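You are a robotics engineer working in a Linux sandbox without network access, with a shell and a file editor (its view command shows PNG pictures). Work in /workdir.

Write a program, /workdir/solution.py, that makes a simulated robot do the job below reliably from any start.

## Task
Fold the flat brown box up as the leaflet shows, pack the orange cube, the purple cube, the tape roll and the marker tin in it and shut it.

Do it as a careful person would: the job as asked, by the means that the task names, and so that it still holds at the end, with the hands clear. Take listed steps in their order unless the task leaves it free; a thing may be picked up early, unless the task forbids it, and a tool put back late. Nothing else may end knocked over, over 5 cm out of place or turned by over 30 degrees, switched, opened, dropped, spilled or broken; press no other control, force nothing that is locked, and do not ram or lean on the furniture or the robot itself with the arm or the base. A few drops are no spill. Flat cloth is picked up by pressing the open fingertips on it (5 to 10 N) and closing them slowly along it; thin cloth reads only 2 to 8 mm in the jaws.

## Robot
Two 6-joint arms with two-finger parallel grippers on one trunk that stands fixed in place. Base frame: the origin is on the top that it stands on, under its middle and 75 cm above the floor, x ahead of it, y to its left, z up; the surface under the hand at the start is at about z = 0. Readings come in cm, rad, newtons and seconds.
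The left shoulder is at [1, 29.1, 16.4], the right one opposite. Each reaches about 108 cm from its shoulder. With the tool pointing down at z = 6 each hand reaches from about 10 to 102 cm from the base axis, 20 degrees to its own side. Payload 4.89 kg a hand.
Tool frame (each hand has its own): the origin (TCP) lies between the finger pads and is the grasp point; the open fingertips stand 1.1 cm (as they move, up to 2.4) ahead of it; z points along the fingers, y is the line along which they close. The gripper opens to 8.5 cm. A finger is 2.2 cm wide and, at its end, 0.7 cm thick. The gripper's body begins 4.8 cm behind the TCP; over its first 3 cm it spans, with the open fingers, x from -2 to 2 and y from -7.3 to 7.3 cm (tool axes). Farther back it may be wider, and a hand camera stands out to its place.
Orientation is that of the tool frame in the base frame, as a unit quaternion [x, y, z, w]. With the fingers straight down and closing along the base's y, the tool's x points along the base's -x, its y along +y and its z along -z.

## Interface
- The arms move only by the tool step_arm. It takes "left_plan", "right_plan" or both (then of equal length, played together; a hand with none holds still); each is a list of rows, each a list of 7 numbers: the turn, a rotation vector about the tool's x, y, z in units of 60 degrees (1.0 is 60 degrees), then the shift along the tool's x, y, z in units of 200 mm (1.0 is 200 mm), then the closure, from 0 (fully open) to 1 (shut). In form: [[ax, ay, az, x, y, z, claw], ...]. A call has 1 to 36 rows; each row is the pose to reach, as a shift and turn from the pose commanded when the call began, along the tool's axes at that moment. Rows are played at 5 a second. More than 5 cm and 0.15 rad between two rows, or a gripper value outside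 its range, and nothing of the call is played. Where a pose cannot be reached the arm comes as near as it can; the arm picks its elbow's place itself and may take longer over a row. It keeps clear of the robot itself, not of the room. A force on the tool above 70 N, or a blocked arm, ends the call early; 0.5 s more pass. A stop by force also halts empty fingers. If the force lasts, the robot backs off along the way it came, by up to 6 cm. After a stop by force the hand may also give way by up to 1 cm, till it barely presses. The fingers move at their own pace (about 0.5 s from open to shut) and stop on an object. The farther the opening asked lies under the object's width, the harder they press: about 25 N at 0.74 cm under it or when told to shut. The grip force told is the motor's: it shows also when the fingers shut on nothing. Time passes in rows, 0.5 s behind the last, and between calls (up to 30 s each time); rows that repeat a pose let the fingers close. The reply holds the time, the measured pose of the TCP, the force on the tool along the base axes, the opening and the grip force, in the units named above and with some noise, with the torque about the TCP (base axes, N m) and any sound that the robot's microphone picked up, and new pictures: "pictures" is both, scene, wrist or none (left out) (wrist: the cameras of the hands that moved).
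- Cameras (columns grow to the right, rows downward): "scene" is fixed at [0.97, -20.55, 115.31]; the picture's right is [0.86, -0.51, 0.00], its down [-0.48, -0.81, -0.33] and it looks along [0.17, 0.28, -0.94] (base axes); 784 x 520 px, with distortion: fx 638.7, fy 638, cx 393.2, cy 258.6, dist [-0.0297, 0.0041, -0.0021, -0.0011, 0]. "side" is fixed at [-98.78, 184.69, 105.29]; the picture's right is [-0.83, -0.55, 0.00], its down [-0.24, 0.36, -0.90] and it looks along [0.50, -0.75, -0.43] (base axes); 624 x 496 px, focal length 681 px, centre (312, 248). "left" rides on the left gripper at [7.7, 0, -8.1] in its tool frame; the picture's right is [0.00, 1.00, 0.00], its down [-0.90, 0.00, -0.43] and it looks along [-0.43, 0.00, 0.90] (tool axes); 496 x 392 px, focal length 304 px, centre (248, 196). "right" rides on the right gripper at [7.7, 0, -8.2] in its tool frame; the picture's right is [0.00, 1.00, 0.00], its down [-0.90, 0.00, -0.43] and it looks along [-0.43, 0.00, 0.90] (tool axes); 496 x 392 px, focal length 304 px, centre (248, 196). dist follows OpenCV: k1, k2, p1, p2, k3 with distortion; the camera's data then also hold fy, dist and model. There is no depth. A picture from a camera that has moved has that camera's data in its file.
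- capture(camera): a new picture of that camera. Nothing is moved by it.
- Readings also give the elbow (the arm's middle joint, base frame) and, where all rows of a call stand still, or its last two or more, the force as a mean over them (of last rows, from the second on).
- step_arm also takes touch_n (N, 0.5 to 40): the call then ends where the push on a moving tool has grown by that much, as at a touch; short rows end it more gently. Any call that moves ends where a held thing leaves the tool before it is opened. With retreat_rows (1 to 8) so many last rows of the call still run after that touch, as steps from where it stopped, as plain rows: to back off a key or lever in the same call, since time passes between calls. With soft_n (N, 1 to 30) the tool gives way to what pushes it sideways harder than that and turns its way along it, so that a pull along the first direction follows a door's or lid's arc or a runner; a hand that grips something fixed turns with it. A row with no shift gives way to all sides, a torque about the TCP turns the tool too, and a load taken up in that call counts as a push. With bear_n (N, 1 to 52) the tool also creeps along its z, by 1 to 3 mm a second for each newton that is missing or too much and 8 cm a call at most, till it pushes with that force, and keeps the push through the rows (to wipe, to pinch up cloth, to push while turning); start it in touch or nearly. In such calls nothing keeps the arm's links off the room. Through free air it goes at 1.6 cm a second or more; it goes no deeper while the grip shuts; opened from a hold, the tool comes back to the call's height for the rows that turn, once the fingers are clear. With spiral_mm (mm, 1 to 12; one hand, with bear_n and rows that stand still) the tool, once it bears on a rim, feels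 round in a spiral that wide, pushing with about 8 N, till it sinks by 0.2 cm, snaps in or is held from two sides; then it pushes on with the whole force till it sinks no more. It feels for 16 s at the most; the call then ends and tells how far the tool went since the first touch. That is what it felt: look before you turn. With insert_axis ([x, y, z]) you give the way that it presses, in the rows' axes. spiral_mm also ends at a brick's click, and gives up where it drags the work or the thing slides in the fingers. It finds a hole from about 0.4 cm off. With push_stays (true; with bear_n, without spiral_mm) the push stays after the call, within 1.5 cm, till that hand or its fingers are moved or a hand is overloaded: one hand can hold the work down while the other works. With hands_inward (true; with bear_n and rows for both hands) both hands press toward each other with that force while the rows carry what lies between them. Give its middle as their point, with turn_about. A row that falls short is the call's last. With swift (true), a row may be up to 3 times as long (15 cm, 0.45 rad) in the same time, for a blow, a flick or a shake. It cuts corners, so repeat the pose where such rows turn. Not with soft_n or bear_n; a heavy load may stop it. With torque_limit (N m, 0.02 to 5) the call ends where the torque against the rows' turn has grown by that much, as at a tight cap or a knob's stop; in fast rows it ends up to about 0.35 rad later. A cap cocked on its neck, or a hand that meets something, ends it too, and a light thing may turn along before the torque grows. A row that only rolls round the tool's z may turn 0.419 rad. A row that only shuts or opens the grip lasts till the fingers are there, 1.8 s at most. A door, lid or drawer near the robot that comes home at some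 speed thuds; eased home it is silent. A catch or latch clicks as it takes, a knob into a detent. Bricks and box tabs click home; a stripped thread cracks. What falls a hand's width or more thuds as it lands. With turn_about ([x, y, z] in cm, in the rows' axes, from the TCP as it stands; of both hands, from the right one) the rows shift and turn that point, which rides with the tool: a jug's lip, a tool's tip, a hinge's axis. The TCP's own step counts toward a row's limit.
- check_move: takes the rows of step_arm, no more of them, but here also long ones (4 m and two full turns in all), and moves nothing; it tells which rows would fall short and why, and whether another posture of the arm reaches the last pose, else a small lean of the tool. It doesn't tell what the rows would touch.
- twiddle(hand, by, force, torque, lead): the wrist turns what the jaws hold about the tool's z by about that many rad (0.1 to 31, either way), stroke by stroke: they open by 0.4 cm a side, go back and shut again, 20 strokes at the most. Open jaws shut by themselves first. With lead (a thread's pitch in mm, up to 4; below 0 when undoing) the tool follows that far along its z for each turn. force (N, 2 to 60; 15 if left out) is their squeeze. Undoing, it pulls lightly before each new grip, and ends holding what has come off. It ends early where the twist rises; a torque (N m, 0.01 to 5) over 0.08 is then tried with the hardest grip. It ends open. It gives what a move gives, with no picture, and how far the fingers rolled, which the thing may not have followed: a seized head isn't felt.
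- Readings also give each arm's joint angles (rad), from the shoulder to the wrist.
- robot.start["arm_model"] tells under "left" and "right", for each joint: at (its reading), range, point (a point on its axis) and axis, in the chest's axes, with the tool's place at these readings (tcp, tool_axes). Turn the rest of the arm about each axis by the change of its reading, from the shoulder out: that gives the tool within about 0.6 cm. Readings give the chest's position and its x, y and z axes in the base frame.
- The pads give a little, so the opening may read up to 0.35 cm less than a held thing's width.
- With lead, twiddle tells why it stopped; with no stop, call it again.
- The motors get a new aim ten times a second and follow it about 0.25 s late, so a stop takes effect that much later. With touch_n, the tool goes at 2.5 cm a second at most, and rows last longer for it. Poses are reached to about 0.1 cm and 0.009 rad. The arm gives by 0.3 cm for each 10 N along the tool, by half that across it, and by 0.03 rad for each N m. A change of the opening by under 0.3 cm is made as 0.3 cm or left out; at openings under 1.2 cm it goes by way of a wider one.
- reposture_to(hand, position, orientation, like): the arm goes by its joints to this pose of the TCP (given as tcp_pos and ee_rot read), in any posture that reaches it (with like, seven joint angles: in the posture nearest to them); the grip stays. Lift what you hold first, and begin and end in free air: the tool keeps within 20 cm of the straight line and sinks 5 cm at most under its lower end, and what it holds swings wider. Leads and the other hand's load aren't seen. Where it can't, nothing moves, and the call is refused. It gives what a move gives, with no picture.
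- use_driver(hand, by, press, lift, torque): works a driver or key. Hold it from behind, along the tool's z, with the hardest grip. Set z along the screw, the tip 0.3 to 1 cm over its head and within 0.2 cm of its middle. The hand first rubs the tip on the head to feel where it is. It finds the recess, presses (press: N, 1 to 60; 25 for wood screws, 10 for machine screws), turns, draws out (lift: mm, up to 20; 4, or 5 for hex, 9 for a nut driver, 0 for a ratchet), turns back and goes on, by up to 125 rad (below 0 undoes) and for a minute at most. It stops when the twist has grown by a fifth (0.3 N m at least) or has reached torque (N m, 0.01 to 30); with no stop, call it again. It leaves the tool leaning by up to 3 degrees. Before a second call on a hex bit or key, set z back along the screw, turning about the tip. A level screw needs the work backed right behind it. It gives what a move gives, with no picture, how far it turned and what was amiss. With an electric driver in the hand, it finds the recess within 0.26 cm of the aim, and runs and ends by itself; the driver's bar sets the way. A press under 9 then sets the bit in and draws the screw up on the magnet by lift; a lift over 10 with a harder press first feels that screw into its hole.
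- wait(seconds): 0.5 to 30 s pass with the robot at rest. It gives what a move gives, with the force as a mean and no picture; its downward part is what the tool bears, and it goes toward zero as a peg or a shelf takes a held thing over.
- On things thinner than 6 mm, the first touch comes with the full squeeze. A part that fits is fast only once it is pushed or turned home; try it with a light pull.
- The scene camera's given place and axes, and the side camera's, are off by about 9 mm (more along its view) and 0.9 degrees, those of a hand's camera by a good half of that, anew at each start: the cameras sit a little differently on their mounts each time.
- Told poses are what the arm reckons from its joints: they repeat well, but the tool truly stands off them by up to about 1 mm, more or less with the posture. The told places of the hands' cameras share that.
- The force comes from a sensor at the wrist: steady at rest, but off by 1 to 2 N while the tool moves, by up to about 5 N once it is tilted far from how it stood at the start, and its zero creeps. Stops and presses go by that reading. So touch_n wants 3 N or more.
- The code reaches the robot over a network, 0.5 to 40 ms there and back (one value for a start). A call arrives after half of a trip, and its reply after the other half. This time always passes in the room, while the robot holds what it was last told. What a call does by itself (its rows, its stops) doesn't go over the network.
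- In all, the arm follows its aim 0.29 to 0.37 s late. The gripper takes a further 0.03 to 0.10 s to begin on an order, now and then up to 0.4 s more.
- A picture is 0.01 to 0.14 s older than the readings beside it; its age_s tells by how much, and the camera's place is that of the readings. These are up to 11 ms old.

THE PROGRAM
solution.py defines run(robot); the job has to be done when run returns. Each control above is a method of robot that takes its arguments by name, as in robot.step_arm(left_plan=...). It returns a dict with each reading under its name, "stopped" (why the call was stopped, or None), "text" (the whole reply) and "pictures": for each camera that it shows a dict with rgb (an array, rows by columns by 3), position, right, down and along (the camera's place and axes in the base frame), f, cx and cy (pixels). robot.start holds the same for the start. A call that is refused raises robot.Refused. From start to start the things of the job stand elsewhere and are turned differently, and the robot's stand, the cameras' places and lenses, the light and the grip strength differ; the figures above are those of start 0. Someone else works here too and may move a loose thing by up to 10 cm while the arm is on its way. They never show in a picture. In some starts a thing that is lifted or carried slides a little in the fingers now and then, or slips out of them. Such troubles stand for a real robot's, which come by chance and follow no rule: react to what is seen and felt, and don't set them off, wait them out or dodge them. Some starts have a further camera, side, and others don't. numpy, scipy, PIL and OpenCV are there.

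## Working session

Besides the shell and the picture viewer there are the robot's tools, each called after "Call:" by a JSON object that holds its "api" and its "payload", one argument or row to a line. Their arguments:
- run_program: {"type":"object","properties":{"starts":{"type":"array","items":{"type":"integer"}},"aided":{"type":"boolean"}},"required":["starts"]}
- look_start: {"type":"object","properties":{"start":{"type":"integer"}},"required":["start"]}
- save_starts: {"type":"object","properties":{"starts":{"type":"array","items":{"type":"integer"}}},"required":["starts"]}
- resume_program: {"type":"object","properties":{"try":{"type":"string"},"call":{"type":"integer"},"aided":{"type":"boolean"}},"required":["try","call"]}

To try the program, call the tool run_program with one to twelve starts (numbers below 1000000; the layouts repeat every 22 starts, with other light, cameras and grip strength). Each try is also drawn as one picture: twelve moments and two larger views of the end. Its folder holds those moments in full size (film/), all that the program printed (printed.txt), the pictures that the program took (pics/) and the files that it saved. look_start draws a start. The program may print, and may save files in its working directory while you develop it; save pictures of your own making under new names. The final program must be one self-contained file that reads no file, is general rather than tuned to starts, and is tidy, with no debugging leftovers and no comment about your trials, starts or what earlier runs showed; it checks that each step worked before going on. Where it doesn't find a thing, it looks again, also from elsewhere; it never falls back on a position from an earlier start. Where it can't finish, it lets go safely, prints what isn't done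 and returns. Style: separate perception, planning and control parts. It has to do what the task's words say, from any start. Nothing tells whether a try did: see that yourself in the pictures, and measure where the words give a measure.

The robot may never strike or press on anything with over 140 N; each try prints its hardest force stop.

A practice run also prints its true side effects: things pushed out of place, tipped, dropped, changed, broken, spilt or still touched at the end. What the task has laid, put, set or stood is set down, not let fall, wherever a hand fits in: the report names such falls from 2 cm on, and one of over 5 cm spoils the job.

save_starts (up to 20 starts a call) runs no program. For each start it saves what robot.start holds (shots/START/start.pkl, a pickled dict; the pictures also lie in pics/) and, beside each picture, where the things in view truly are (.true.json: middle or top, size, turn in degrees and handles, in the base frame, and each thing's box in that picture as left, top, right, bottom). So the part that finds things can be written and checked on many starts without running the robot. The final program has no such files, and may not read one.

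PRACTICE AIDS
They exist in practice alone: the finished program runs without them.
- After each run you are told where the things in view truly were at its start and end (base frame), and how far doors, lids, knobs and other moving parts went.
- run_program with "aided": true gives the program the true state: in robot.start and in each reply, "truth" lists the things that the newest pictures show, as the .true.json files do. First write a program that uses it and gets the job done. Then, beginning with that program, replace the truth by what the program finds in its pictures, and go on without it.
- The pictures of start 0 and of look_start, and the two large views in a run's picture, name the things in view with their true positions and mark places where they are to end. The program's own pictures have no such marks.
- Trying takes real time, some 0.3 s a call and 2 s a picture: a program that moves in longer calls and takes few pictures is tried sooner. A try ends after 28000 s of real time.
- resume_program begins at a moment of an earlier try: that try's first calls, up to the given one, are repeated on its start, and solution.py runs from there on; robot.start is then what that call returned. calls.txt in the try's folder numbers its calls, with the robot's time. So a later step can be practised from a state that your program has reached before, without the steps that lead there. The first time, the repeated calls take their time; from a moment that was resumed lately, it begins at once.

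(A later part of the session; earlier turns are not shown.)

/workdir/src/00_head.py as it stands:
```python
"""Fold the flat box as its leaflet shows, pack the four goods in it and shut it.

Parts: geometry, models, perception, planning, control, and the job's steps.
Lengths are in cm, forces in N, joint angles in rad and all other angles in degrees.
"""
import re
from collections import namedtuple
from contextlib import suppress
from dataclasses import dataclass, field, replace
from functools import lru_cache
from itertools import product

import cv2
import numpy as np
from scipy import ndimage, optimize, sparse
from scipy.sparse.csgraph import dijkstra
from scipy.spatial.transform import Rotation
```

```bash
cd /workdir; cat src/60_folder.py
```

```text
# ======================================================================================
# Control: getting the hands and the box into place
# ======================================================================================
PARKING = np.array([[pan, lift, elbow, lift + elbow, np.pi / 2, 0.0] for pan in np.arange(-1.8, 1.5, 0.2)
                    for lift, elbow in ((-0.3, 1.75), (-0.5, 1.7), (0.1, 1.3))])


class Bench:
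    """The two hands at the box. Points and orientations are given in the box's frame."""

    def __init__(self, arms, scene, eyes):
        self.arms, self.scene, self.eyes = arms, scene, eyes

    def tip(self, hand):
        return apply(np.linalg.inv(self.scene.box), self.arms.tip(hand))

    def direction(self, v):
        return self.scene.box[:3, :3] @ v

    def trace(self, hand, points, R, claw=1.0, finger=0, step=0.8, settle=0, **options):
        """Takes the fingertips through points."""
        claws = np.broadcast_to(claw, len(points))
        poses = [self.scene.box @ at_tip(p, R, c, finger) for p, c in zip(points, claws)]
        return self.arms.follow(hand, poses, claws, step, settle, **options)

    def release(self, hand):
        if self.arms.pressing[hand]:
            self.arms.withdraw(hand, 7 * Z)

    def step_aside(self, hand, busy, places=()):
        """Parks a hand clear of `busy`, the balls of the other arm's coming poses, and of the box's coming places."""
        arms = self.arms
        self.release(hand)
        parking = np.vstack([arms.joints(hand), PARKING])
        parking[:, 5] = np.clip(parking[0, 5], -2.0, 2.0)
        balls = balls_of(hand, parking, arms.claw[hand])
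        rooms = [ball_gaps(balls, GUARD, each, GUARD) for each in [*np.reshape(busy, (-1, len(RADII), 3)), arms.balls(other(hand))]]
        rooms += [clearance(replace(self.scene, box=box), hand, parking, arms.claw[hand]) for box in [self.scene.box, *places]]
        room, effort = np.min(rooms, 0), np.abs(parking - parking[0])[:, :3].sum(1)
        for i in np.argsort(effort - 2 * np.minimum(room, 4))[:6]:
            if room[i] > 0 and (i == 0 or arms.travel(self.scene, hand, parking[i], arms.claw[hand])):
                return
        raise Failed(f"the {hand} arm has no free way to step aside")

    def bring(self, hand, goal, claw, later=()):
        """Takes a hand to a pose in the base frame. The other arm makes room for it, and for `later` poses."""
        arms = self.arms
        self.release(hand)
        busy = balls_of(hand, joints_for(hand, np.array([goal, *later])), claw)
        crowded = ball_gaps(busy, GUARD, arms.balls(other(hand)), GUARD).min() < 1.0
        if not crowded and arms.travel(self.scene, hand, goal, claw):
            return
        self.step_aside(other(hand), busy)
        if not arms.travel(self.scene, hand, goal, claw):
            self.step_aside(other(hand), balls_of(hand, joint_line(arms.joints(hand), joints_for(hand, goal), 0.3), claw))
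            self.reach(hand, goal, claw)

    def reach(self, hand, goal, claw=1.0):
        """Takes a hand to a pose in the base frame while the other stays where it is."""
        if not self.arms.travel(self.scene, hand, goal, claw):
            raise Failed(f"the {hand} hand has no free way to its work")

    def bring_both(self, plan, claw):
        goals = {plan.hand: (self.scene.box @ plan.work[0], claw), other(plan.hand): (self.scene.box @ plan.helps[0][0], 1.0)}
        apart = lambda hand: ball_gaps(balls_of(hand, joints_for(hand, goals[hand][0]), 1.0), GUARD, self.arms.balls(other(hand)), GUARD)
        for first in sorted(HANDS, key=apart, reverse=True):
            self.bring(first, *goals[first])
            if self.arms.travel(self.scene, other(first), *goals[other(first)]):
                return
        raise Failed("the hands have no free way to their work")

    def view(self, points, distances):
        """Takes one hand's camera to where it has a good view of the points; returns that hand."""
        arms = self.arms
        for hand in HANDS:
            self.release(hand)
        for attempt in range(3):
            views = [view for hand in HANDS for view in plan_views(
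                self.scene, hand, arms.joints(hand), arms.claw[hand], arms.balls(other(hand)), points, distances)[:3]]
            for merit, hand, goal in sorted(views, key=lambda view: -view[0]):
                if (merit > 0.5 or attempt == 2) and arms.travel(self.scene, hand, goal, arms.claw[hand]):
                    return hand
            nearest = sorted(HANDS, key=lambda hand: np.linalg.norm((arms.tip(hand) - points.mean(0))[:2]))[attempt == 0]
            self.step_aside(nearest, [np.linspace(points.mean(0), points.mean(0) + 60 * Z, len(RADII))])
        raise Failed("no hand gets a view")

    def inspect(self, *panels):
        """Looks at the box, above all at these panels, and updates where it lies and how it is folded."""
        angles = self.scene.angles
        points = [box_points(angles)[::6]]
        points += [apply(panel_frame(name, angles), edge_points(PANELS[name].outline, 1.5, 0)) for name in panels]
        hand = self.view(apply(self.scene.box, np.concatenate(points)), (34, 42, 50))
        self.eyes.find_box(self.scene, [hand], panels)

    def pin(self, hand, keys, force=40.0):
        """Presses the box down with the shut fingers, from the first key pose at the second."""
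        target = self.scene.box @ keys[1]
        self.arms.follow(hand, [shifted(target, 0.8 * Z)], step=1.5)
        if not self.arms.feel(hand, -1.6 * Z):
            raise Failed("there is nothing to press on")
        self.arms.press(hand, force)
        print('   pin', self.tip(hand).round(1), keys[1][:3, 2].round(1), self.arms.force(hand))

    def slide(self, way):
        """Slides the box along a way, as far as one grip takes it."""
        arms, scene = self.arms, self.scene
        hand, keys, count, claw = plan_slide(scene, way)
        if hand is None:
            raise Failed("no hand can slide the box")
        poses = way[:count] @ keys[1]
        self.step_aside(other(hand), balls_of(hand, joints_for(hand, poses[::3]), claw), way[:count:3])
        self.bring(hand, scene.box @ keys[0], claw)
        if not self.eyes.confirm_box(scene, [hand]):
            return
        if claw:
            arms.follow(hand, [scene.box @ keys[1]], step=1.5)
            arms.follow(hand, [arms.aim[hand]] * 3, [claw_for(1.4), claw_for(0.9), 1.0], settle=1)
            if arms.width(hand) < 0.12:
                arms.withdraw(hand, 7 * Z)
                raise Failed("the wall is not between the fingers")
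            if arms.follow(hand, [*poses[2::2], poses[-1]], step=2.5, settle=1, touch_n=12.0):
                print('   BUMP', arms.force(hand))
                count = 1 + np.argmin([gap(T, arms.pose(hand))[0] + 15 * gap(T, arms.pose(hand))[1] for T in poses])
            arms.grip(hand, claw)
        else:
            self.drag(hand, way[:count], keys[1])
        scene.box = way[count - 1]
        arms.withdraw(hand, 7 * Z)

    def drag(self, hand, way, grip):
        """Drags the flat blank by friction; the fingers slip a little, so they go farther than it should."""
        arms = self.arms
        arms.follow(hand, [shifted(self.scene.box @ grip, 0.8 * Z)], step=1.5)
        if not arms.feel(hand, -1.6 * Z):
            raise Failed("there is nothing to press on")
        arms.shift(hand, -0.45 * Z, settle=2)
        sunk = (arms.aim[hand] - way[0] @ grip)[2, 3] * Z
        arms.follow(hand, shifted(way[1:] @ grip, sunk), step=1.5, settle=2)

    def make_room(self, strokes_for):
        """Slides the box, if need be, to where one of the strokes has room. Returns the plan."""
        scene, goal = self.scene, None
        for _ in range(10):
            strokes, table = strokes_for(), Table(scene)
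            plans = [plan_stroke(scene, stroke) for stroke in strokes if table.room_at(scene.box[None], stroke.points)[0] > -0.3]
            plan = max(filter(None, plans), key=lambda plan: plan.score, default=None)
            if plan is not None and plan.score > 1.0:
                return plan
            table.explore()
            if goal is None or not np.isfinite(table.effort[goal[1]]):
                goal = table.best_of(strokes)
            if plan is not None and plan.room > 0.2 and plan.score > goal[2].score - 0.5:
                return plan
            print('  move to', table.place(goal[1])[:2, 3], yaw_of(table.place(goal[1])).round(), 'for', goal[2].stroke.name, round(goal[2].room, 1))
            self.slide(table.way_to(goal[1]))
            self.inspect()
        raise Failed("the box does not come to a place with room to work")

    def take_up(self, strokes_for, claw=1.0):
        """Makes room for one of the strokes and brings both hands there. Returns the plan."""
        for _ in range(4):
            plan = self.make_room(strokes_for)
            print('plan', plan.stroke.name, plan.hand, round(plan.room, 1), round(plan.score, 1), 'off', plan.offset, 'z', plan.work[0][:3, 2].round(1), 't', round(self.arms.reply['time_s']))
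            self.bring_both(plan, claw)
            if self.eyes.confirm_box(self.scene, HANDS):
                return plan
            self.inspect()
        raise Failed("the box does not stay where it was seen")


# ======================================================================================
# Control: the folds
# ======================================================================================
class Folder(Bench):
    """Carries out the planned strokes."""

    def find_edge(self, hand, R, edge, outward):
        """Feels for the table beside a flap's edge, then bears on the edge. Returns the fingertips' aim."""
        arms, inward = self.arms, self.direction(-outward)
        self.trace(hand, [edge * [1, 1, 0] + 1.6 * outward + 0.6 * Z], R, step=2.0, settle=3)
        zero = arms.force(hand)
        on_table = arms.feel(hand, -1.2 * Z)
        if self.tip(hand)[2] > 0.26:
            raise Failed("the card's edge is not where it was seen")
        if edge[2] > 0.3 or not on_table:
            arms.shift(hand, (edge[2] - 0.25 - self.tip(hand)[2]) * Z)
        arms.feel(hand, 1.7 * inward, 6.0)
        arms.shift(hand, 0.1 * inward - 0.03 * Z, settle=2)
        while (self.tip(hand) - edge) @ outward > -0.3:
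            push = arms.force(hand) - zero
            missing = 14.5 + push @ inward + 0.6 * max(push[2], 0)
            print('   edge', self.tip(hand).round(2), (self.scene.box[:3, :3].T @ push).round(1))
            if missing < 1.0:
                return apply(np.linalg.inv(self.scene.box) @ arms.aim[hand], [0, 0, tip_ahead(1.0)])
            arms.shift(hand, min(0.025 * missing + 0.03, 0.2) * inward, settle=2)
        raise Failed("the card's edge is not where it was seen")

    def fold_flap(self, plan, hold):
        """Bears on a flap's edge, so that friction takes it along, folds it over and holds it while the crease sets."""
        hand, name, R = plan.hand, plan.stroke.name, plan.work[0][:3, :3]
        flap, peak, start = FLAPS[name], PEAKS[name.split()[-1]], max(self.scene.angles[name], 0.0)
        self.pin(other(hand), plan.helps[0], 50.0)
        edge = self.find_edge(hand, R, flap_point(flap, plan.offset, *flap.length * heading(start)[:2]), flap.outward)
        swept = [(flap.length - 0.45) * (heading(deg) - heading(start)) for deg in np.arange(start, 101, 5)]
        point = lambda deg: pressing_point(flap, plan.offset, deg)
        self.trace(hand, [edge + out * flap.outward + up * Z for out, up, _ in swept]
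                   + [point(deg) for deg in np.linspace(100, peak, 7)], R)
        self.arms.wait(hold)
        self.eyes.check(self.scene, 'peak', hand)
        clear = flap_point(flap, plan.offset, 4.0 if name == "inner" else 3.0, flap.length - 1.0)
        self.trace(hand, [point(deg) for deg in (peak - 20, 100)] + [clear, clear + 5 * Z], R, step=1.5)

    def fold_ear(self, plan):
        hand, name, R = plan.hand, plan.stroke.name, plan.work[0][:3, :3]
        self.pin(other(hand), plan.helps[0])
        path = ear_path(name, self.scene.angles, R, 16)
        self.trace(hand, path[:1], R, step=2.0)
        self.trace(hand, path[1:], R)
        self.arms.wait(2.5)
        self.eyes.check(self.scene, 'peak', hand)
        self.trace(hand, [*path[-2:7:-1], path[8] + 6 * Z], R, step=1.5)

    def pull_up_front(self, plan):
        """Takes the raised inner wall between the fingers and pulls the front wall up by it."""
        hand, R = plan.hand, plan.work[0][:3, :3]
        self.arms.press(other(hand), 25.0)
        self.trace(hand, [(0, -16.2, 9), (0, -16.2, 2.3)], R, 0.25, step=2.0)
        self.trace(hand, [(0, -15.55, 2.3)], R, 1.0, step=0.15, settle=2)
        self.eyes.check(self.scene, 'pinched', hand)
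        if self.arms.width(hand) < 0.12:
            raise Failed("the inner wall is not between the fingers")
        arc = [(0, -9.9 - 5.65 * cos, 2.3 + 5.65 * sin) for cos, sin, _ in map(heading, np.linspace(0, 91, 14))]
        self.trace(hand, arc, R)
        self.arms.wait(2.0)
        self.trace(hand, [(0, -11.0, 7.8), (0, -12.5, 8), (0, -12.5, 13)], R, [1.0, 0.1, 0.1], step=1.0)

    def roll_inner(self, plan):
        """Pushes the inner wall over the ears, pinches it to the front wall and presses its tabs home."""
        arms, hand, helper, x, R = self.arms, plan.hand, other(plan.hand), plan.offset, plan.work[0][:3, :3]
        self.pin(helper, plan.helps[0])
        self.trace(hand, [(x, -17, 7.5)], R, step=2.0)
        arc = [(x, -10.2 + 3.4 * sin - 0.5 * cos, 5.6 + 3.0 * cos + 0.3 * sin) for cos, sin, _ in map(heading, range(15, 96, 10))]
        self.trace(hand, [(x, -12, 8), (x, -10.7, 8.4), *arc], R)
        self.eyes.check(self.scene, 'arc', hand)
        inside, wide = int(np.sign(R[1, 1])), claw_for(5.0)
        self.trace(hand, [(x, -6.2, 6.3)] * 8, R, np.linspace(1, wide, 8), inside)
        self.trace(hand, [(x, -5.6, 4.0), (x, -5.6, 2.0)], R, wide, inside, step=0.4)
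        self.eyes.check(self.scene, 'down', hand)
        pinch = lambda widths: self.trace(hand, [(x, -10.1 + max(w, 0.95) / 2, 2.0) for w in widths], R,
                                          [claw_for(w) for w in widths], step=0.2, settle=3)
        pinch((3.5, 2.5, 1.8))
        self.eyes.check(self.scene, 'pinch', hand)
        self.release(helper)
        for width in (1.3, 1.0, 0.7, 0.0):
            pinch((width,))
        self.eyes.check(self.scene, 'pinched', hand)
        self.scene.angles.update(front=90, rim=90, inner=90)
        self.reach(helper, self.scene.box @ plan.helps[1][0])
        self.pin(helper, shifted(plan.helps[1], 0.3 * Z), 46.0)
        for _ in range(3):
            for width in (1.3, 1.0, 0.0):
                arms.grip(hand, claw_for(width))
            self.eyes.check(self.scene, 'ratchet', helper)
        arms.grip(hand, claw_for(3.0))
        self.release(helper)
        arms.withdraw(hand, 9 * Z)

    def ride(self, plan, end):
        """Bears on the lid's far edge with the inside of the rear finger and so swings the lid up to an angle.
        Returns the hand's orientation without the lean that the ride adds."""
        arms, hand, box, angles = self.arms, plan.hand, self.scene.box, self.scene.angles
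        points, leans = riding_way(angles["back"] + angles["lid"], end)
        R = turn(X, leans[0]) @ plan.work[0][:3, :3]
        poses = np.array([box @ riding_pose(R, point + plan.offset * X, lean) for point, lean in zip(points, leans)])
        self.pin(other(hand), plan.helps[0])
        arms.follow(hand, [box @ plan.work[1]], step=2.0, settle=1)
        if not arms.feel(hand, -0.7 * Z):
            arms.shift(hand, 0.05 * Z)
        arms.shift(hand, self.direction(-2.0 * Y), step=0.5, settle=1)
        t=arms.feel(hand, self.direction(-1.6 * Y), 5.0); print('   bears',t,box[:3,:3].T@(arms.aim[hand]-poses[0])[:3,3])
        fading = np.clip(1.5 - np.arange(len(poses)) / 10, 0, 1)[:, None]
        self.eyes.check(self.scene, 'on', hand)
        arms.follow(hand, shifted(poses, fading * ((arms.aim[hand] - poses[0])[:3, 3] + self.direction(-0.05 * Y))), step=1.5, settle=2)
        self.eyes.check(self.scene, 'ridden', hand)
        return R

    def swing_lid(self, plan):
        R = self.ride(plan, 90)
        self.arms.wait(4.0)
        back = [behind_lid(deg, 1.2) for deg in (80, 70, 60, 50)]
        back += [back[-1] + [0, 5, -1], back[-1] + [0, 5, 6]]
        self.arms.follow(plan.hand, [self.scene.box @ riding_pose(R, point, 10) for point in back], step=1.5)

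    def raise_back(self, plan):
        """Squeezes the flap to the upright lid, which folds it, and stands the back wall up by this hold."""
        arms, hand, x, R = self.arms, plan.hand, plan.offset, self.ride(plan, LID_OVER)
        arms.press(other(hand), 25.0)
        for deg, depth, lean, width in ((LID_OVER, 0.8, 25, 3.0), (108, 0.8, 12, 3.0), (98, 1.0, 0, 3.0), (92, 1.5, 0, 2.8), (90, 2.1, 0, 2.4),
                                        (90, 2.9, 0, 1.6), (90, 18.7 - LID_GRIP, 0, 1.1), (89.7, 18.7 - LID_GRIP, 0, 1.0)):
            goal = self.scene.box @ riding_pose(R, behind_lid(deg, depth) + x * X, lean, width)
            arms.follow(hand, [goal], claw_for(width), step=0.4, settle=2)
            if arms.width(hand) > width + 0.7:
                raise Failed("the flap does not fold between the fingers")
        for _ in range(3):
            arms.grip(hand, 1.0)
            print('   grip', arms.width(hand), arms.squeeze(hand))
            if arms.squeeze(hand) > 12:
                break
            arms.grip(hand, claw_for(1.3))
        if not 0.45 < arms.width(hand) < 1.0:
            raise Failed("the lid is not between the fingers")
        hold = lambda backs: arms.follow(hand, [self.scene.box @ holding_pose(R, x, back) for back in backs], step=0.7)
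        hold(range(4, 83, 6))
        arms.wait(8.0)
        self.eyes.check(self.scene, 'back up', hand)
        hold(np.linspace(78, BACK_HELD, 3))
        if arms.width(hand) < 0.45:
            raise Failed("the lid slipped out of the fingers")
        self.scene.angles.update(back=BACK_HELD, lid=90 - BACK_HELD, flap=172)
        self.release(other(hand))

    def fold_wing(self, holder, keys, name):
        """Folds a wing of the held lid. The push twists the lid in its grip and pries that open,
        so the holding hand turns against it by as much as its opening tells."""
        arms, hand, sign, R = self.arms, other(holder), SIGN[name.split()[0]], keys[0][:3, :3]
        grip, held, width, peak = self.tip(holder), arms.aim[holder], arms.width(holder), PEAKS["wing"]
        point, pivot, twist = lambda deg: wing_point(sign, R, grip, deg), arms.tip(holder), 0.0
        self.reach(hand, self.scene.box @ keys[0])
        self.trace(hand, [point(-25)], R, step=1.5, settle=2)
        zero, stages = arms.force(hand), (-25, 10, 22, 33, 44, 56, 72, 90, peak)
        for start, end in zip(stages, stages[1:]):
            shares = np.minimum(np.arange(1, (end - start) // 6 + 4) / ((end - start) // 6 + 1), 1)
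            pried = np.degrees(np.clip(arms.width(holder) - width, 0, 0.7) / 2.2)
            wanted = (pried + 4.0) * np.interp(end, [0, 30, 56, 90], [0, 1, 1, 0])
            arms.play(hand, [(self.scene.box @ at_tip(point(start + share * (end - start)), R), 1.0) for share in shares],
                      [(hinge(pivot, Z, sign * (twist + share * (wanted - twist))) @ held, 1.0) for share in shares])
            twist = wanted
            self.eyes.check(replace(self.scene, angles=dict(self.scene.angles)), 'wing', hand); print('      ', end, round(twist, 1), arms.width(holder), arms.reply[holder + '_wrist_torque'])
        arms.follow(holder, [held], step=0.5)
        arms.wait(5.0)
        folded = np.linalg.norm(arms.force(hand) - zero) > 2.5
        self.trace(hand, [*map(point, range(peak - 15, 70, -15)), point(75) + [3 * sign, -3, 2]], R, step=1.5)
        self.scene.angles[name] = 87
        print('   folded', folded, arms.width(holder), arms.squeeze(holder))

    def let_go_of_lid(self, plan):
        arms, hand = self.arms, plan.hand
        arms.shift(hand, -0.8 * Z, step=0.3)
        arms.grip(hand, claw_for(3.0))
        arms.withdraw(hand, 6 * Z)
        self.scene.angles.update(back=42, lid=18, flap=104)

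    def shut(self, plan):
        """Pushes the lid up and over from behind, and presses it in."""
        arms, hand, x, R, angles = self.arms, plan.hand, plan.offset, plan.work[0][:3, :3], self.scene.angles
        arms.follow(other(hand), [self.scene.box @ plan.helps[0][1]], step=1.5)
        arms.follow(hand, [self.scene.box @ plan.work[1]], step=2.0)
        way = lambda *stages: [shutting_point(R, x, *stage) for a, b in zip(stages, stages[1:]) for stage in np.linspace(a, b, 5)[1:]]
        self.trace(hand, way((angles["back"] - 15, angles["lid"], 14), *SHUTTING[:3]), R, step=1.5)
        self.eyes.check(self.scene, 'low', hand)
        jammed = self.trace(hand, way(*SHUTTING[2:4]), R, touch_n=12)
        self.eyes.check(self.scene, 'up', hand)
        jammed = jammed or self.trace(hand, way(*SHUTTING[3:5]), R, touch_n=12)
        self.eyes.check(self.scene, 'half', hand)
        if jammed or self.trace(hand, way(*SHUTTING[4:]), R, touch_n=12):
            raise Failed("the lid is caught")
        arms.wait(4.0)
        self.eyes.check(self.scene, 'shut', hand)
        arms.withdraw(hand, 7 * Z)
        arms.withdraw(other(hand), self.direction([0, -2, 7]))


# ======================================================================================
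# Control: the packing
# ======================================================================================
class Packer(Bench):
    """Carries the goods into the box."""

    def take(self, plan):
        """Takes a good up where it is seen from just above."""
        arms, scene, hand, name = self.arms, self.scene, plan.hand, plan.stroke.name
        width, planned = GOODS[name].width, scene.goods[name]
        self.bring(hand, plan.offset[0], claw_for(width + 2.5), scene.box @ plan.work)
        if not self.eyes.confirm_good(scene, hand, name):
            raise Failed(f"the {name} is no longer where it was seen")
        grasp = scene.goods[name] @ np.linalg.inv(planned) @ plan.offset[1]
        arms.follow(hand, [shifted(grasp, 4.5 * Z)], step=1.5)
        if arms.follow(hand, [grasp], step=0.45, settle=1, touch_n=6.0):
            raise Failed(f"the fingers do not pass the {name}")
        arms.grip(hand, 1.0)
        print('   took', name, arms.width(hand), arms.squeeze(hand), arms.force(hand))
        if abs(arms.width(hand) - width) > 0.7:
            arms.grip(hand, claw_for(width + 2.5))
            raise Failed(f"the {name} is not between the fingers")
        del scene.goods[name]
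        arms.carrying[hand] = True
        arms.shift(hand, 9 * Z, step=1.5)

    def put(self, plan):
        """Sets the held good down in the box."""
        arms, scene, hand, name = self.arms, self.scene, plan.hand, plan.stroke.name
        width = GOODS[name].width
        self.bring(hand, scene.box @ plan.work[0], 1.0)
        if not self.eyes.confirm_box(scene, [hand]):
            self.inspect()
            self.bring(hand, scene.box @ plan.work[0], 1.0)
        if abs(arms.width(hand) - width) > 0.7:
            raise Failed(f"the {name} slipped out of the fingers")
        arms.follow(hand, [scene.box @ shifted(plan.work[1], 2.0 * Z)], step=1.5, settle=1)
        arms.feel(hand, -2.6 * Z, 4.0, 0.2)
        print('   put', name, self.tip(hand), arms.width(hand), arms.force(hand))
        arms.carrying[hand] = False
        arms.grip(hand, claw_for(width + 1.2))
        scene.packed[name] = pose([*self.tip(hand)[:2], CARD])
        arms.withdraw(hand, 9 * Z)
```

```bash
cd /workdir; cat dev/y_lib.py dev/z1.py dev/mk.sh dev/mkp.sh; cat dev/feas3.py
```

```text
import pickle,time
np.set_printoptions(precision=2,suppress=True,linewidth=200)
NAMES={'front wall':'front','wall top':'rim','inner wall':'inner','back wall':'back','lid flap':'flap','right lid wing':'right wing','left lid wing':'left wing'}
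def short(n): return n.replace('right ','R').replace('left ','L').replace('front ear','FE').replace('back ear','BE')
def absorb(sc,r,seen=None):
    for t in r.get('truth',[]):
        n=t['name']
        if n=='flat brown box':
            sc.box=planar(*t['centre'][:2],t['yaw'])
            if seen is not None: seen['BOX']=(*t['centre'],t['yaw'],t['tilt'])
        elif n.startswith('flat brown') and 'now' in t:
            n=NAMES.get(n[15:],n[15:]); sc.angles[n]=t['now']
            if seen is not None: seen[short(n)]=t['now']
        elif n=='flat box leaflet': sc.leaflet=planar(*t['centre'][:2],t['yaw']+90)@pose([-LEAFLET_DEPTH/2,0,0])
        elif n in GOODS:
            T=planar(*t['centre'][:2],t['yaw']); T[2,3]=t['centre'][2]-GOODS[n].height/2
            if n in sc.goods and n!='': T=T@pose(R=turn(Z,GOODS[n].period*round((yaw_of(sc.goods[n])-t['yaw'])/GOODS[n].period)))
            loc=np.linalg.inv(sc.box)@T if sc.box is not None else T+99
            if T[2,3]>1.5: continue
            if np.abs(loc[:2,3]).max()<9: sc.packed[n]=loc; sc.goods.pop(n,None)
            else: sc.goods[n]=T; sc.packed.pop(n,None)
            if seen is not None and n in sc.packed: seen[n]=tuple(loc[:3,3].round(1).tolist())
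        elif n=='goods tray': sc.tray=planar(*t['centre'][:2],t['yaw'])
class Truth:
    scene_too=False
    def __init__(s,robot,arms): s.r=robot; s.a=arms; s.last={}; s.log=[]
    def grab(s,sc,tag,cams,keep=True):
        seen={}
        for c in cams:
            r=s.r.capture(camera=c); before=dict(sc.angles); absorb(sc,r,seen); p=dict(r['pictures'][c])
            if keep: p['rgb']=cv2.imencode('.png',p['rgb'])[1]; s.log.append(dict(tag=tag,hand=c,pic=p,truth=r.get('truth'),box=sc.box,angles=dict(sc.angles),before=before,leaflet=sc.leaflet,tray=sc.tray,goods=dict(sc.goods),packed=dict(sc.packed),reply={k:v for k,v in s.a.reply.items() if k not in('pictures','text','truth','arm_model')},claw=dict(s.a.claw)))
        ch={k:v for k,v in seen.items() if (v!=s.last.get(k) if type(v)==tuple else abs(v-s.last.get(k,0))>1.5)}; s.last.update(ch)
        return ' '.join(f'{k}={v}' for k,v in sorted(ch.items()))
    def save(s): pickle.dump(s.log,open('log.pkl','wb'))
    def check(s,sc,tag='',h=None):
        box=sc.box; t=s.grab(replace(sc,angles=dict(sc.angles),goods={},packed={}),tag,HANDS+('scene',)*s.scene_too)
        print('  ',tag,apply(np.linalg.inv(box),s.a.tip(h)).round(1),'F',(box[:3,:3].T@s.a.force(h)).round(1),'w',s.a.width(h),t)
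    def find_box(s,sc,hands,panels=()): t=s.grab(sc,'look '+' '.join(panels),hands); t and print('   look',t)
    def confirm_box(s,sc,hands):
        old=sc.box; t=s.grab(sc,'confirm',hands); t and print('   confirm',t); return gap(old,sc.box)[0]<1
    def confirm_good(s,sc,hand,name):
        old=sc.goods[name]; s.grab(sc,'good '+name,[hand]); return gap(old,sc.goods[name])[0]<1.5
def lab(robot,angles={},leaflet=None,box=None,tray=None,B=None):
    a=Arms(robot); sc=Scene(); sc.angles.update(angles)
    if leaflet: sc.leaflet=planar(*leaflet[:2],leaflet[2]+90)@pose([-LEAFLET_DEPTH/2,0,0])
    if box: sc.box=planar(*box)
    if tray: sc.tray=planar(*tray)
    absorb(sc,robot.start); E=Truth(robot,a); E.last={short(k):v for k,v in angles.items()}
    if B is None: B=sc.box[1,3]<0
    dx=5*(not B); dy=45*(not B)
    sc.clutter=((planar(48.1+dx,10.1+dy,0),np.array([4.5,4.5,8])),(planar(28.3+dx,43.3+dy,-4),np.array([12,9,3.])),(planar(43.6+dx,-83.6+dy,142),np.array([4.5,7,9.])),(planar(77+dx,-39.8+dy,0),np.array([15,19,9.])))
    return Folder(a,sc,E),a,sc,E
def job(F):
    sc=F.scene; A=sc.angles
    def until(todo,make,do,claw=1.0):
        for k in range(7):
            if not todo(): return
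            try: do(F.take_up(lambda:make(A,todo()),claw))
            except Failed as e:
                print('RETRY',e); F.fails=getattr(F,'fails',0)+1
                if F.fails>2 or A['back']>20: raise
                for h in HANDS: F.release(h)
                for h in HANDS: F.arms.grip(h,min(F.arms.claw[h],.6)); F.arms.withdraw(h,7*Z)
                F.inspect()
            F.eyes.save()
        raise Failed('gave up')
    def side(p): F.fold_flap(p,6); A[p.stroke.name]=84; F.inspect(p.stroke.name)
    until(lambda:[n for n in ('right side','left side') if A[n]<70],lambda a,t:[flap_stroke(n,a) for n in t],side)
    def ear(p): F.fold_ear(p); A[p.stroke.name]=84; F.inspect(p.stroke.name)
    until(lambda:[n for n in PANELS if 'ear' in n and A[n]<70],lambda a,t:[ear_stroke(n,a) for n in t],ear)
    def inner(p): F.fold_flap(p,.5); F.pull_up_front(p); A.update(front=47,inner=23); F.inspect('inner')
    until(lambda:A['front']<30,lambda a,t:[flap_stroke('inner',a)],inner)
    def roll(p): F.roll_inner(p); F.inspect('inner')
    until(lambda:A['rim']<80,lambda a,t:[roll_stroke(a)],roll)
    def flap(p): F.fold_flap(p,3); A['flap']=62; F.inspect('flap')
    until(lambda:A['flap']<40,lambda a,t:[flap_stroke('flap',a)],flap)
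    def swing(p): F.swing_lid(p); A['lid']=48; F.inspect('flap')
    until(lambda:A['lid']+A['back']<30,lambda a,t:[swing_stroke(a)],swing,claw_for(RIDING_WIDTH))
    wings=lambda:[n for n in ('right wing','left wing') if A[n]<70]
    def lid(p):
        t=wings(); F.raise_back(p)
        for n,k in zip(t,p.helps[1:]): F.fold_wing(p.hand,k,n)
        F.let_go_of_lid(p); F.inspect('lid')
    until(wings,lambda a,t:[lid_stroke(a,t)],lid,claw_for(RIDING_WIDTH))
    P=Packer(F.arms,sc,F.eyes)
    for k in range(9):
        if not sc.goods: break
        try:
            p=P.make_room(lambda:[pack_stroke(sc,min(sc.goods,key=lambda n:GOODS[n].height))]); print('pack',p.stroke.name,p.hand,round(p.room,1),round(p.score,1),p.work[1][:3,3],p.work[1][:3,2],round(F.arms.reply['time_s']))
            P.take(p); P.put(p)
        except Failed as e: print('FAILED',e); F.arms.carrying[p.hand]=False; F.arms.withdraw(p.hand,8*Z)
        P.inspect(); F.eyes.save()
    def shut(p): F.shut(p); A.update(back=90,lid=90); F.inspect()
    until(lambda:A['lid']<80,lambda a,t:[shut_stroke(a)],shut)
def run(robot):
    F,a,sc,E=lab(robot); t0=time.time()
    try:
        for h in HANDS: a.shift(h,(44-a.pose(h)[2,3])*Z)
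        for h,s in (('left',1),('right',-1)):
            for x,y,f,l,t in ((30,25,0,0,0),(38,30,180,10,180),(28,48,90,0,0),(26,62,90,0,0),(24,22,270,0,0)):
                if a.travel(sc,h,pose((x,y*s,42),upright(f*s,l,t)),0.0): E.grab(sc,'survey',[h])
                else: print('no survey',h,x,y)
        F.inspect(); job(F)
    except Failed as e: print('FAILED',e)
    finally: E.save(); print('real',time.time()-t0)
#!/bin/bash
cd /workdir; cat src/00_head.py src/10_geometry.py src/20_perception.py src/30_motion.py src/40_strokes.py src/50_control.py src/60_folder.py dev/y_lib.py dev/$1.py > solution.py; python3 -m py_compile solution.py
#!/bin/bash
cd /workdir; cat src/00_head.py src/10_geometry.py src/20_perception.py src/30_motion.py src/40_strokes.py > dev/pp.py
import sys; sys.path.insert(0,'/workdir')
from solution import *
import json,glob
def load(st):
    sc=Scene()
    for f in sorted(glob.glob(f'shots/{st}/pics/*.true.json')):
        t=json.load(open(f)); absorb(sc,{'truth':t if isinstance(t,list) else t['things']})
    if st==8: sc.goods['tape roll']=planar(4.4,-26.4,16); sc.goods['tape roll'][2,3]=.4
    if sc.tray is None: sc.tray=planar(*np.mean([T[:2,3] for T in sc.goods.values()],0),yaw_of(sc.goods['tape roll']))
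    B=sc.box[1,3]<0; dx=5*(sc.box[1,3]>0 and st not in (8,15)); dy=45*(not B)
    sc.clutter=((planar(48.1+dx,10.1+dy,0),np.array([4.5,4.5,8])),(planar(28.3+dx,43.3+dy,-4),np.array([12,9,3.])),(planar(43.6+dx,-83.6+dy,142),np.array([4.5,7,9.])),(planar(77+dx,-39.8+dy,0),np.array([15,19,9.])))
    sc.angles=dict.fromkeys(PANELS,0.0)
    return sc
class FakeArms:
    reply={'time_s':0}
class Dry(Bench):
    moves=0
    def slide(s,way):
        hand,keys,count,claw=plan_slide(s.scene,way)
        if hand is None: raise Failed('no slide')
        s.scene.box=way[count-1]; s.moves+=1; s.out.append(f'>{"" if count==len(way) else "part"}({s.scene.box[0,3]:.0f},{s.scene.box[1,3]:.0f},{yaw_of(s.scene.box):.0f})')
    def inspect(s,*a): pass
import io,contextlib
def dry(st):
    sc=load(st); A=sc.angles; D=Dry(FakeArms,sc,None); D.out=[]; t0=time.time()
    def go(f):
        with contextlib.redirect_stdout(io.StringIO()): p=D.make_room(f)
        D.out.append(f'{short(p.stroke.name)[:6]}:{p.hand[0]}{p.room:.1f}'+('!!' if p.room<.8 else '')); return p
    try:
        while (t:=[n for n in ('right side','left side') if A[n]<70]): A[go(lambda:[flap_stroke(n,A) for n in t]).stroke.name]=84
        while (t:=[n for n in PANELS if 'ear' in n and A[n]<70]): A[go(lambda:[ear_stroke(n,A) for n in t]).stroke.name]=84
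        go(lambda:[flap_stroke('inner',A)]); A.update(front=47,inner=23)
        go(lambda:[roll_stroke(A)]); A.update(front=90,inner=90,rim=90)
        go(lambda:[flap_stroke('flap',A)]); A['flap']=62
        go(lambda:[swing_stroke(A)]); A['lid']=42
        go(lambda:[lid_stroke(A,['right wing','left wing'])]); A.update({'back':42,'lid':18,'flap':104,'right wing':87,'left wing':87}); sc.box=sc.box@planar(0,-3,0)
        while sc.goods:
            n=min(sc.goods,key=lambda n:GOODS[n].height); p=go(lambda:[pack_stroke(sc,n)]); del sc.goods[n]; sc.packed[n]=pose([*apply(p.work[1],[0,0,1.5])[:2],CARD])
        go(lambda:[shut_stroke(A)])
    except Failed as e: D.out.append('FAILED '+str(e))
    print(st,D.moves,f'{time.time()-t0:.0f}s',' '.join(D.out),flush=True)
if __name__=='__main__':
    for st in map(int,sys.argv[1:]): dry(st)
```

```bash
cd /workdir; cp solution.py dev/frozen.py; sed -i "s#^import sys; sys.path.insert(0,'/workdir')#import sys; sys.path.insert(0,'/workdir/dev')#; s#^from solution import \*#from frozen import *#" dev/feas3.py; cat dev/pl.py; echo ------; cat dev/c3.py; echo ------; cat dev/c4.py; echo -----; cat dev/c5.py
```

```text
import sys,pickle,glob; sys.path.insert(0,'/workdir')
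def load(run): return pickle.load(open(f'/workdir/runs/{run}/log.pkl','rb'))
RUNS=['068_start0','068_start7','068_start11','071_start1','071_start8','071_start15','071_start17','075_start0','075_start4','075_start11','075_start12']
------
import sys,time; sys.path.insert(0,'/workdir/dev')
from pl import *
from pp import *
np.set_printoptions(precision=2,suppress=True,linewidth=220)
def sight(e,mounts=None,neutral=None):
    p=dict(e['pic']); p['rgb']=cv2.imdecode(p['rgb'],1); r=e['reply']
    balls=[balls_of(h,np.delete(r[h+'_joint angles'],2),claw_for(r[h+'_grip_width'])) for h in HANDS]
    s=Sight(e['hand'],p,mounts[e['hand']] if mounts else np.eye(4),balls,neutral.get(e['hand']) if neutral is not None else None); s.rgb=p['rgb']
    if neutral is not None: neutral.setdefault(e['hand'],s.neutral)
    return s
def xyz(T): return np.array([*T[:2,3],yaw_of(T)])
def err(T,G,period=360): d=np.linalg.inv(G)@T; return np.array([*d[:2,3],wrap(yaw_of(d),period)])
def draw(o,fit,txt=''):
    s=o.sight; im=np.clip(s.rgb[...,::-1]*min(2,235/np.percentile(s.rgb,99)),0,255).astype('u1').copy(); im[o.evidence==0]=im[o.evidence==0]//2+np.array([40,0,0],'u1')
    c=o.evidence>0; im[c&~grown(c,-1)]=(255,255,0)
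    if fit is not None:
        slabs=[apply(fit.box@panel_frame(n,fit.angles),SLABS[n]) for n in PANELS]; P,_,_,m,_=rim_misfits(o,slabs)
        for p,d in zip(s.pixels(s.local(P)),m): cv2.circle(im,tuple(p.round().astype(int).tolist()),1,(0,255,0) if abs(d)<.35 else (0,0,255),-1)
    cv2.putText(im,txt,(4,14),0,0.5,(0,255,255),1); return im
def sheet(ims,name,cols=4,sc=.95):
    ims=[cv2.resize(i,None,fx=sc,fy=sc,interpolation=cv2.INTER_AREA) for i in ims]; ims+=[0*ims[0]]*(-len(ims)%cols)
    cv2.imwrite(f'/workdir/view/{name}.png',np.vstack([np.hstack(ims[k:k+cols]) for k in range(0,len(ims),cols)]))
FLAT=dict.fromkeys(PANELS,0.0)
if __name__=='__main__':
  for r in sys.argv[1:] or RUNS:
    L=load(r); N={}; es=[e for e in L if e['tag']=='survey']
    if not es: continue
    t=time.time(); S=[sight(e,None,N) for e in es]; g=L[len(es)]; t1=time.time()
    lf,m=find_pattern(S,'leaflet',planar(42,0,0),(24,42,45),(1.5,1.5,5)); t2=time.time()
    tr,mt=find_pattern(S,'tray',planar(28,0,0),(30,85,90),(2,2,9)); t3=time.time()
    print(r,len(S),'leaflet',err(lf,g['leaflet']),round(m,2),'tray',xyz(tr),xyz(g['tray']) if g['tray'] is not None else None,round(mt,2),np.diff([t,t1,t2,t3]))
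    for n in GOODS:
        T,m=find_pattern(S,n,tr,(16,16,45*('cube' in n)),(.6,.6,10)); print('   ',n,err(T,g['goods'][n],90) if n in g['goods'] else xyz(T),round(m,2),end='')
    t4=time.time(); O=[card_outline(s,lf) for s in S]; C=box_candidates(O,FLAT,planar(25,0,0),(26,50,180),4); t5=time.time()
    F=[fit_box(O,c,FLAT,{}) for c in C]; f=max(F,key=lambda f:f.overlap); t6=time.time(); f2=fit_box(O,f.box,FLAT,{},loose_mounts=True)
    print('\n    box',[round(k.overlap,2) for k in F],err(f.box,g['box']),round(f.agreement,2),'calib',err(f2.box,g['box']),round(f2.agreement,2),round(f2.overlap,3),np.diff([t3,t4,t5,t6]),flush=True)
    for s in S: s.pose=s.pose@f2.mounts[s.hand]
    sheet([draw(o,f2) for o in O],'a')
------
from c3 import *
def short(n): return n.replace('right ','R').replace('left ','L').replace('front ear','FE').replace('back ear','BE')
def calibrate(L):
    N={}; es=[e for e in L if e['tag']=='survey']; k=len(es); es=L[:k+1]; S=[sight(e,None,N) for e in es]; g=L[k]
    lf,m=find_pattern(S,'leaflet',planar(42,0,0),(24,42,45),(1.5,1.5,5))
    O=[card_outline(s,lf) for s in S]; C=box_candidates(O,FLAT,planar(25,0,0),(26,50,180),4)
    F=[fit_box(O,c,FLAT,{},loose_mounts=True) for c in C]; f=max(F,key=lambda f:f.overlap)
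    print('  leaflet',err(lf,g['leaflet']),round(m,2),'box',[(round(float(k.overlap),2),round(float(k.agreement),2),int(err(k.box,g['box'])[2])) for k in F],err(f.box,g['box']))
    return N,f.mounts,lf
if __name__=='__main__':
  rng=np.random.default_rng(0)
  for r in sys.argv[1:] or RUNS:
    L=load(r)
    if L[0]['tag']!='survey': continue
    print(r); N,M,lf=calibrate(L); E=[]; ims=[]; t=time.time()
    for i,e in enumerate(L):
        if not e['tag'].startswith('look') or not any(t['name']=='flat brown box' for t in e['truth']): continue
        o=card_outline(sight(e,M,N),lf); A=dict(e['angles']); named=e['tag'][5:]
        named={'inner':['front','rim','inner'],'flap':['flap','lid'],'lid':['back','lid','flap','right wing','left wing']}.get(named,[named] if named else [])
        sp={n:25 if n in named else 3 for n in PANELS if n in named or abs(A[n])>3}
        A0={n:A[n]+(rng.normal(0,8) if n in named else 0) for n in A}
        f=fit_box([o],e['box']@planar(*rng.normal(0,[1,1,3])),A0,sp); d=err(f.box,e['box']); E.append(d)
        da={short(n):round(f.angles[n]-A[n]) for n in named}
        if np.abs(d[:2]).max()>.25 or abs(d[2])>1 or f.agreement<.9 or max(map(abs,da.values()),default=0)>6:
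            print('   ',i,e['tag'],e['hand'],d,da,round(f.agreement,2),f.length,round(f.overlap,2)); ims.append(draw(o,f,f'{r} {i}'))
    E=np.array(E); print('   n',len(E),'mean',E.mean(0),'sd',E.std(0),round((time.time()-t)/len(E),2),flush=True)
    if ims: sheet(ims,'e'+r)
-----
from c4 import *
ims=[]
for r in sys.argv[1:] or RUNS:
    L=load(r)
    if L[0]['tag']!='survey': continue
    N,M,lf=calibrate(L); es=[e for e in L if e['tag']=='survey']; g=L[len(es)]; S=[sight(e,M,N) for e in es]
    tr,mt=find_pattern(S,'tray',planar(28,0,0),(30,85,90),(2,2,9)); print(r,'tray',xyz(tr),round(mt,2),end='')
    for n in GOODS:
        T,m=find_pattern(S,n,tr,(16,16,45*('cube' in n)),(.6,.6,10)); print(' |',n[:4],err(T,g['goods'][n],90) if n in g['goods'] else xyz(T),round(m,2),end='')
    print()
    known=[apply(lf,LEAFLET_SOLID),apply(tr,np.concatenate([ring(TRAY_SIZE/2,z,24,True) for z in (0,3.8)]))]+[apply(g['box'],s) for s in SLABS.values()]
    C=find_clutter(S,known); fine=np.stack(np.meshgrid(np.arange(-20,100,1/3),np.arange(-110,110,1/3),[0.],indexing='ij'),-1)[:,:,0]
    acc=np.zeros(fine.shape); w=np.zeros(fine.shape[:2])
    for s in S:
        loc=s.local(fine); px=s.pixels(loc); k=s.read(~s.hidden,px)*(s.pose[2,3]/np.linalg.norm(loc,axis=-1))**8; w+=k; acc+=k[...,None]*np.stack([s.read(s.rgb[...,c],px) for c in (2,1,0)],-1)
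    im=np.clip(acc/(w[...,None]+1e-9)*1.2,0,255).astype('u1'); t=C.distance(fine)<0; im[grown(t,1)&~t]=(0,0,255); im=im[::-1,::-1].copy(); cv2.putText(im,r,(4,14),0,0.5,(0,255,255),1); ims.append(im)
sheet(ims,'a',3,.97)
```

```bash
cd /workdir; sed -i "s/g\['goods'\]\[n\],90) if n in g\['goods'\]/g['goods'][n],90) if n in g.get('goods',{})/" dev/c5.py; bash dev/mkp.sh; cd dev; OMP_NUM_THREADS=1 python3 c5.py 2>&1 | tail -30
```

```text
  leaflet [ 0.55 -0.14 -1.  ] 0.84 box [(0.83, 0.43, -177), (0.92, 0.98, 0), (0.77, 0.23, 172), (0.43, 0.07, -57)] [ 0.09 -0.11  0.37]
068_start0 tray [ 26.8 -22.4 -91.8] 1.0 | oran [ 32.32 -17.96 -85.8 ] 0.73 | purp [ 32.08 -27.44 -99.8 ] 0.94 | tape [ 21.76 -17.72 -91.8 ] 0.6 | mark [ 21.52 -27.2  -91.8 ] 1.0
  leaflet [0.07 0.28 1.  ] 0.89 box [(0.87, 0.42, -177), (0.94, 0.99, 0), (0.8, 0.23, -169), (0.33, 0.08, 85)] [-0.04  0.24 -0.62]
068_start7 tray [ 12.  -68.8  64.8] 0.69 | oran [  4.92 -70.96  68.8 ] 0.45 | purp [  8.88 -62.56  60.8 ] 0.87 | tape [ 14.4 -76.   64.8] 0.53 | mark [ 18.24 -67.    64.8 ] 1.0
  leaflet [ 0.65  0.5  -2.  ] 0.68 box [(0.85, 0.47, -176), (0.92, 0.99, 0), (0.78, 0.26, 174), (0.04, 0.17, 78)] [-0.01 -0.1  -0.03]
068_start11 tray [ 12.4 -69.6 -48.6] 0.94 | oran [ 13.   -62.04 -42.6 ] 0.47 | purp [ 19.48 -69.   -48.6 ] 0.54 | tape [  5.2 -69.6 -48.6] 0.49 | mark [ 11.44 -76.44 -48.6 ] 0.97
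  leaflet [ 0.41  0.07 -1.  ] 0.9 box [(0.93, 0.99, 0), (0.85, 0.44, -177), (0.73, 0.22, 170), (0.39, 0.19, 113)] [ 0.04 -0.05  0.26]
071_start1 tray [ 20.  -20.4   1.8] 1.0 | oran [ 0.01 -0.16  1.8 ] 0.52 | purp [ 0.1   0.04 -0.2 ] 0.72 | tape [ 0.11 -0.11 -1.2 ] 0.69 | mark [ 0.08 -0.   -1.2 ] 1.0
  leaflet [ 0.1 -0.  -1. ] 0.8 box [(0.94, 0.99, 0), (0.87, 0.41, -177), (0.74, 0.15, -165), (0.4, 0.18, 72)] [ 0.12 -0.07 -0.12]
071_start8 tray [  7.6 -20.4  16.2] 1.0 | oran [-0.07 -0.12  1.2 ] 0.5 | purp [-0.02 -0.1  -0.8 ] 0.6 | tape [ 0.19 -0.06  0.2 ] 0.58 | mark [-0.01  0.04  0.2 ] 1.0
  leaflet [0.46 0.49 0.  ] 0.94 box [(0.93, 0.99, 0), (0.85, 0.45, -177), (0.76, 0.21, 172), (0.48, 0.11, 47)] [ 0.15 -0.18 -0.18]
071_start15 tray [ 23.6 -24.    9. ] 1.0 | oran [ 0.1  -0.22 -3.  ] 0.77 | purp [ 0.21 -0.14 -3.  ] 0.89 | tape [ 0.1  -0.12  0.  ] 0.73 | mark [ 0.29 -0.09  0.  ] 1.0
  leaflet [ 0.26  0.49 -1.  ] 0.8 box [(0.85, 0.38, -178), (0.93, 0.97, 0), (0.74, 0.19, -166), (0.46, 0.07, -30)] [-0.02  0.25 -0.12]
071_start17 tray [ 17.6 -67.6  28.8] 0.98 | oran [0.08 0.17 0.8 ] 0.58 | purp [ 0.04  0.07 -1.2 ] 0.85 | tape [ 0.06  0.17 -2.2 ] 0.59 | mark [ 0.14  0.01 -2.2 ] 0.95
  leaflet [ 0.55 -0.14 -1.  ] 0.83 box [(0.82, 0.43, -177), (0.92, 0.98, 0), (0.72, 0.21, 170), (0.4, 0.07, -57)] [ 0.07 -0.09  0.34]
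075_start0 tray [ 26.8 -22.4 -91.8] 0.99 | oran [-0.13  0.13  1.2 ] 0.66 | purp [-0.07  0.07 -0.8 ] 0.83 | tape [-0.08 -0.04  0.2 ] 0.58 | mark [-0.12  0.02  0.2 ] 1.0
  leaflet [-0.07 -0.09  0.  ] 0.78 box [(0.86, 0.43, -177), (0.93, 0.98, 0), (0.83, 0.35, 177), (0.35, 0.12, 131)] [-0.06  0.08 -0.3 ]
075_start4 tray [ 22.  -17.2 -34.2] 1.0 | oran [ 0.07  0.04 -2.2 ] 0.71 | purp [0.06 0.21 1.8 ] 0.94 | tape [ 0.16 -0.09  0.8 ] 0.59 | mark [0.1  0.17 0.8 ] 0.97
  leaflet [ 0.65  0.8  -2.  ] 0.71 box [(0.84, 0.48, -176), (0.9, 0.99, 0), (0.76, 0.24, 173), (0.44, 0.18, 103)] [ 0.01 -0.1  -0.1 ]
075_start11 tray [ 12.4 -69.2 -46.8] 1.0 | oran [ 0.07 -0.2  -0.8 ] 0.42 | purp [ 0.19 -0.18 -0.8 ] 0.77 | tape [ 0.25 -0.18  0.2 ] 0.44 | mark [-0.16 -0.35  0.2 ] 0.84
  leaflet [0.23 0.63 0.  ] 0.9 box [(0.87, 0.36, -178), (0.95, 0.99, 0), (0.59, 0.11, -156), (0.37, 0.19, 75)] [-0.14  0.04  0.27]
075_start12 tray [ 25.2 -16.8  12.6] 1.0 | oran [0.08 0.04 2.6 ] 0.59 | purp [-0.02  0.02 -1.4 ] 0.78 | tape [ 0.    0.18 -0.4 ] 0.74 | mark [ 0.13  0.11 -0.4 ] 0.93
```

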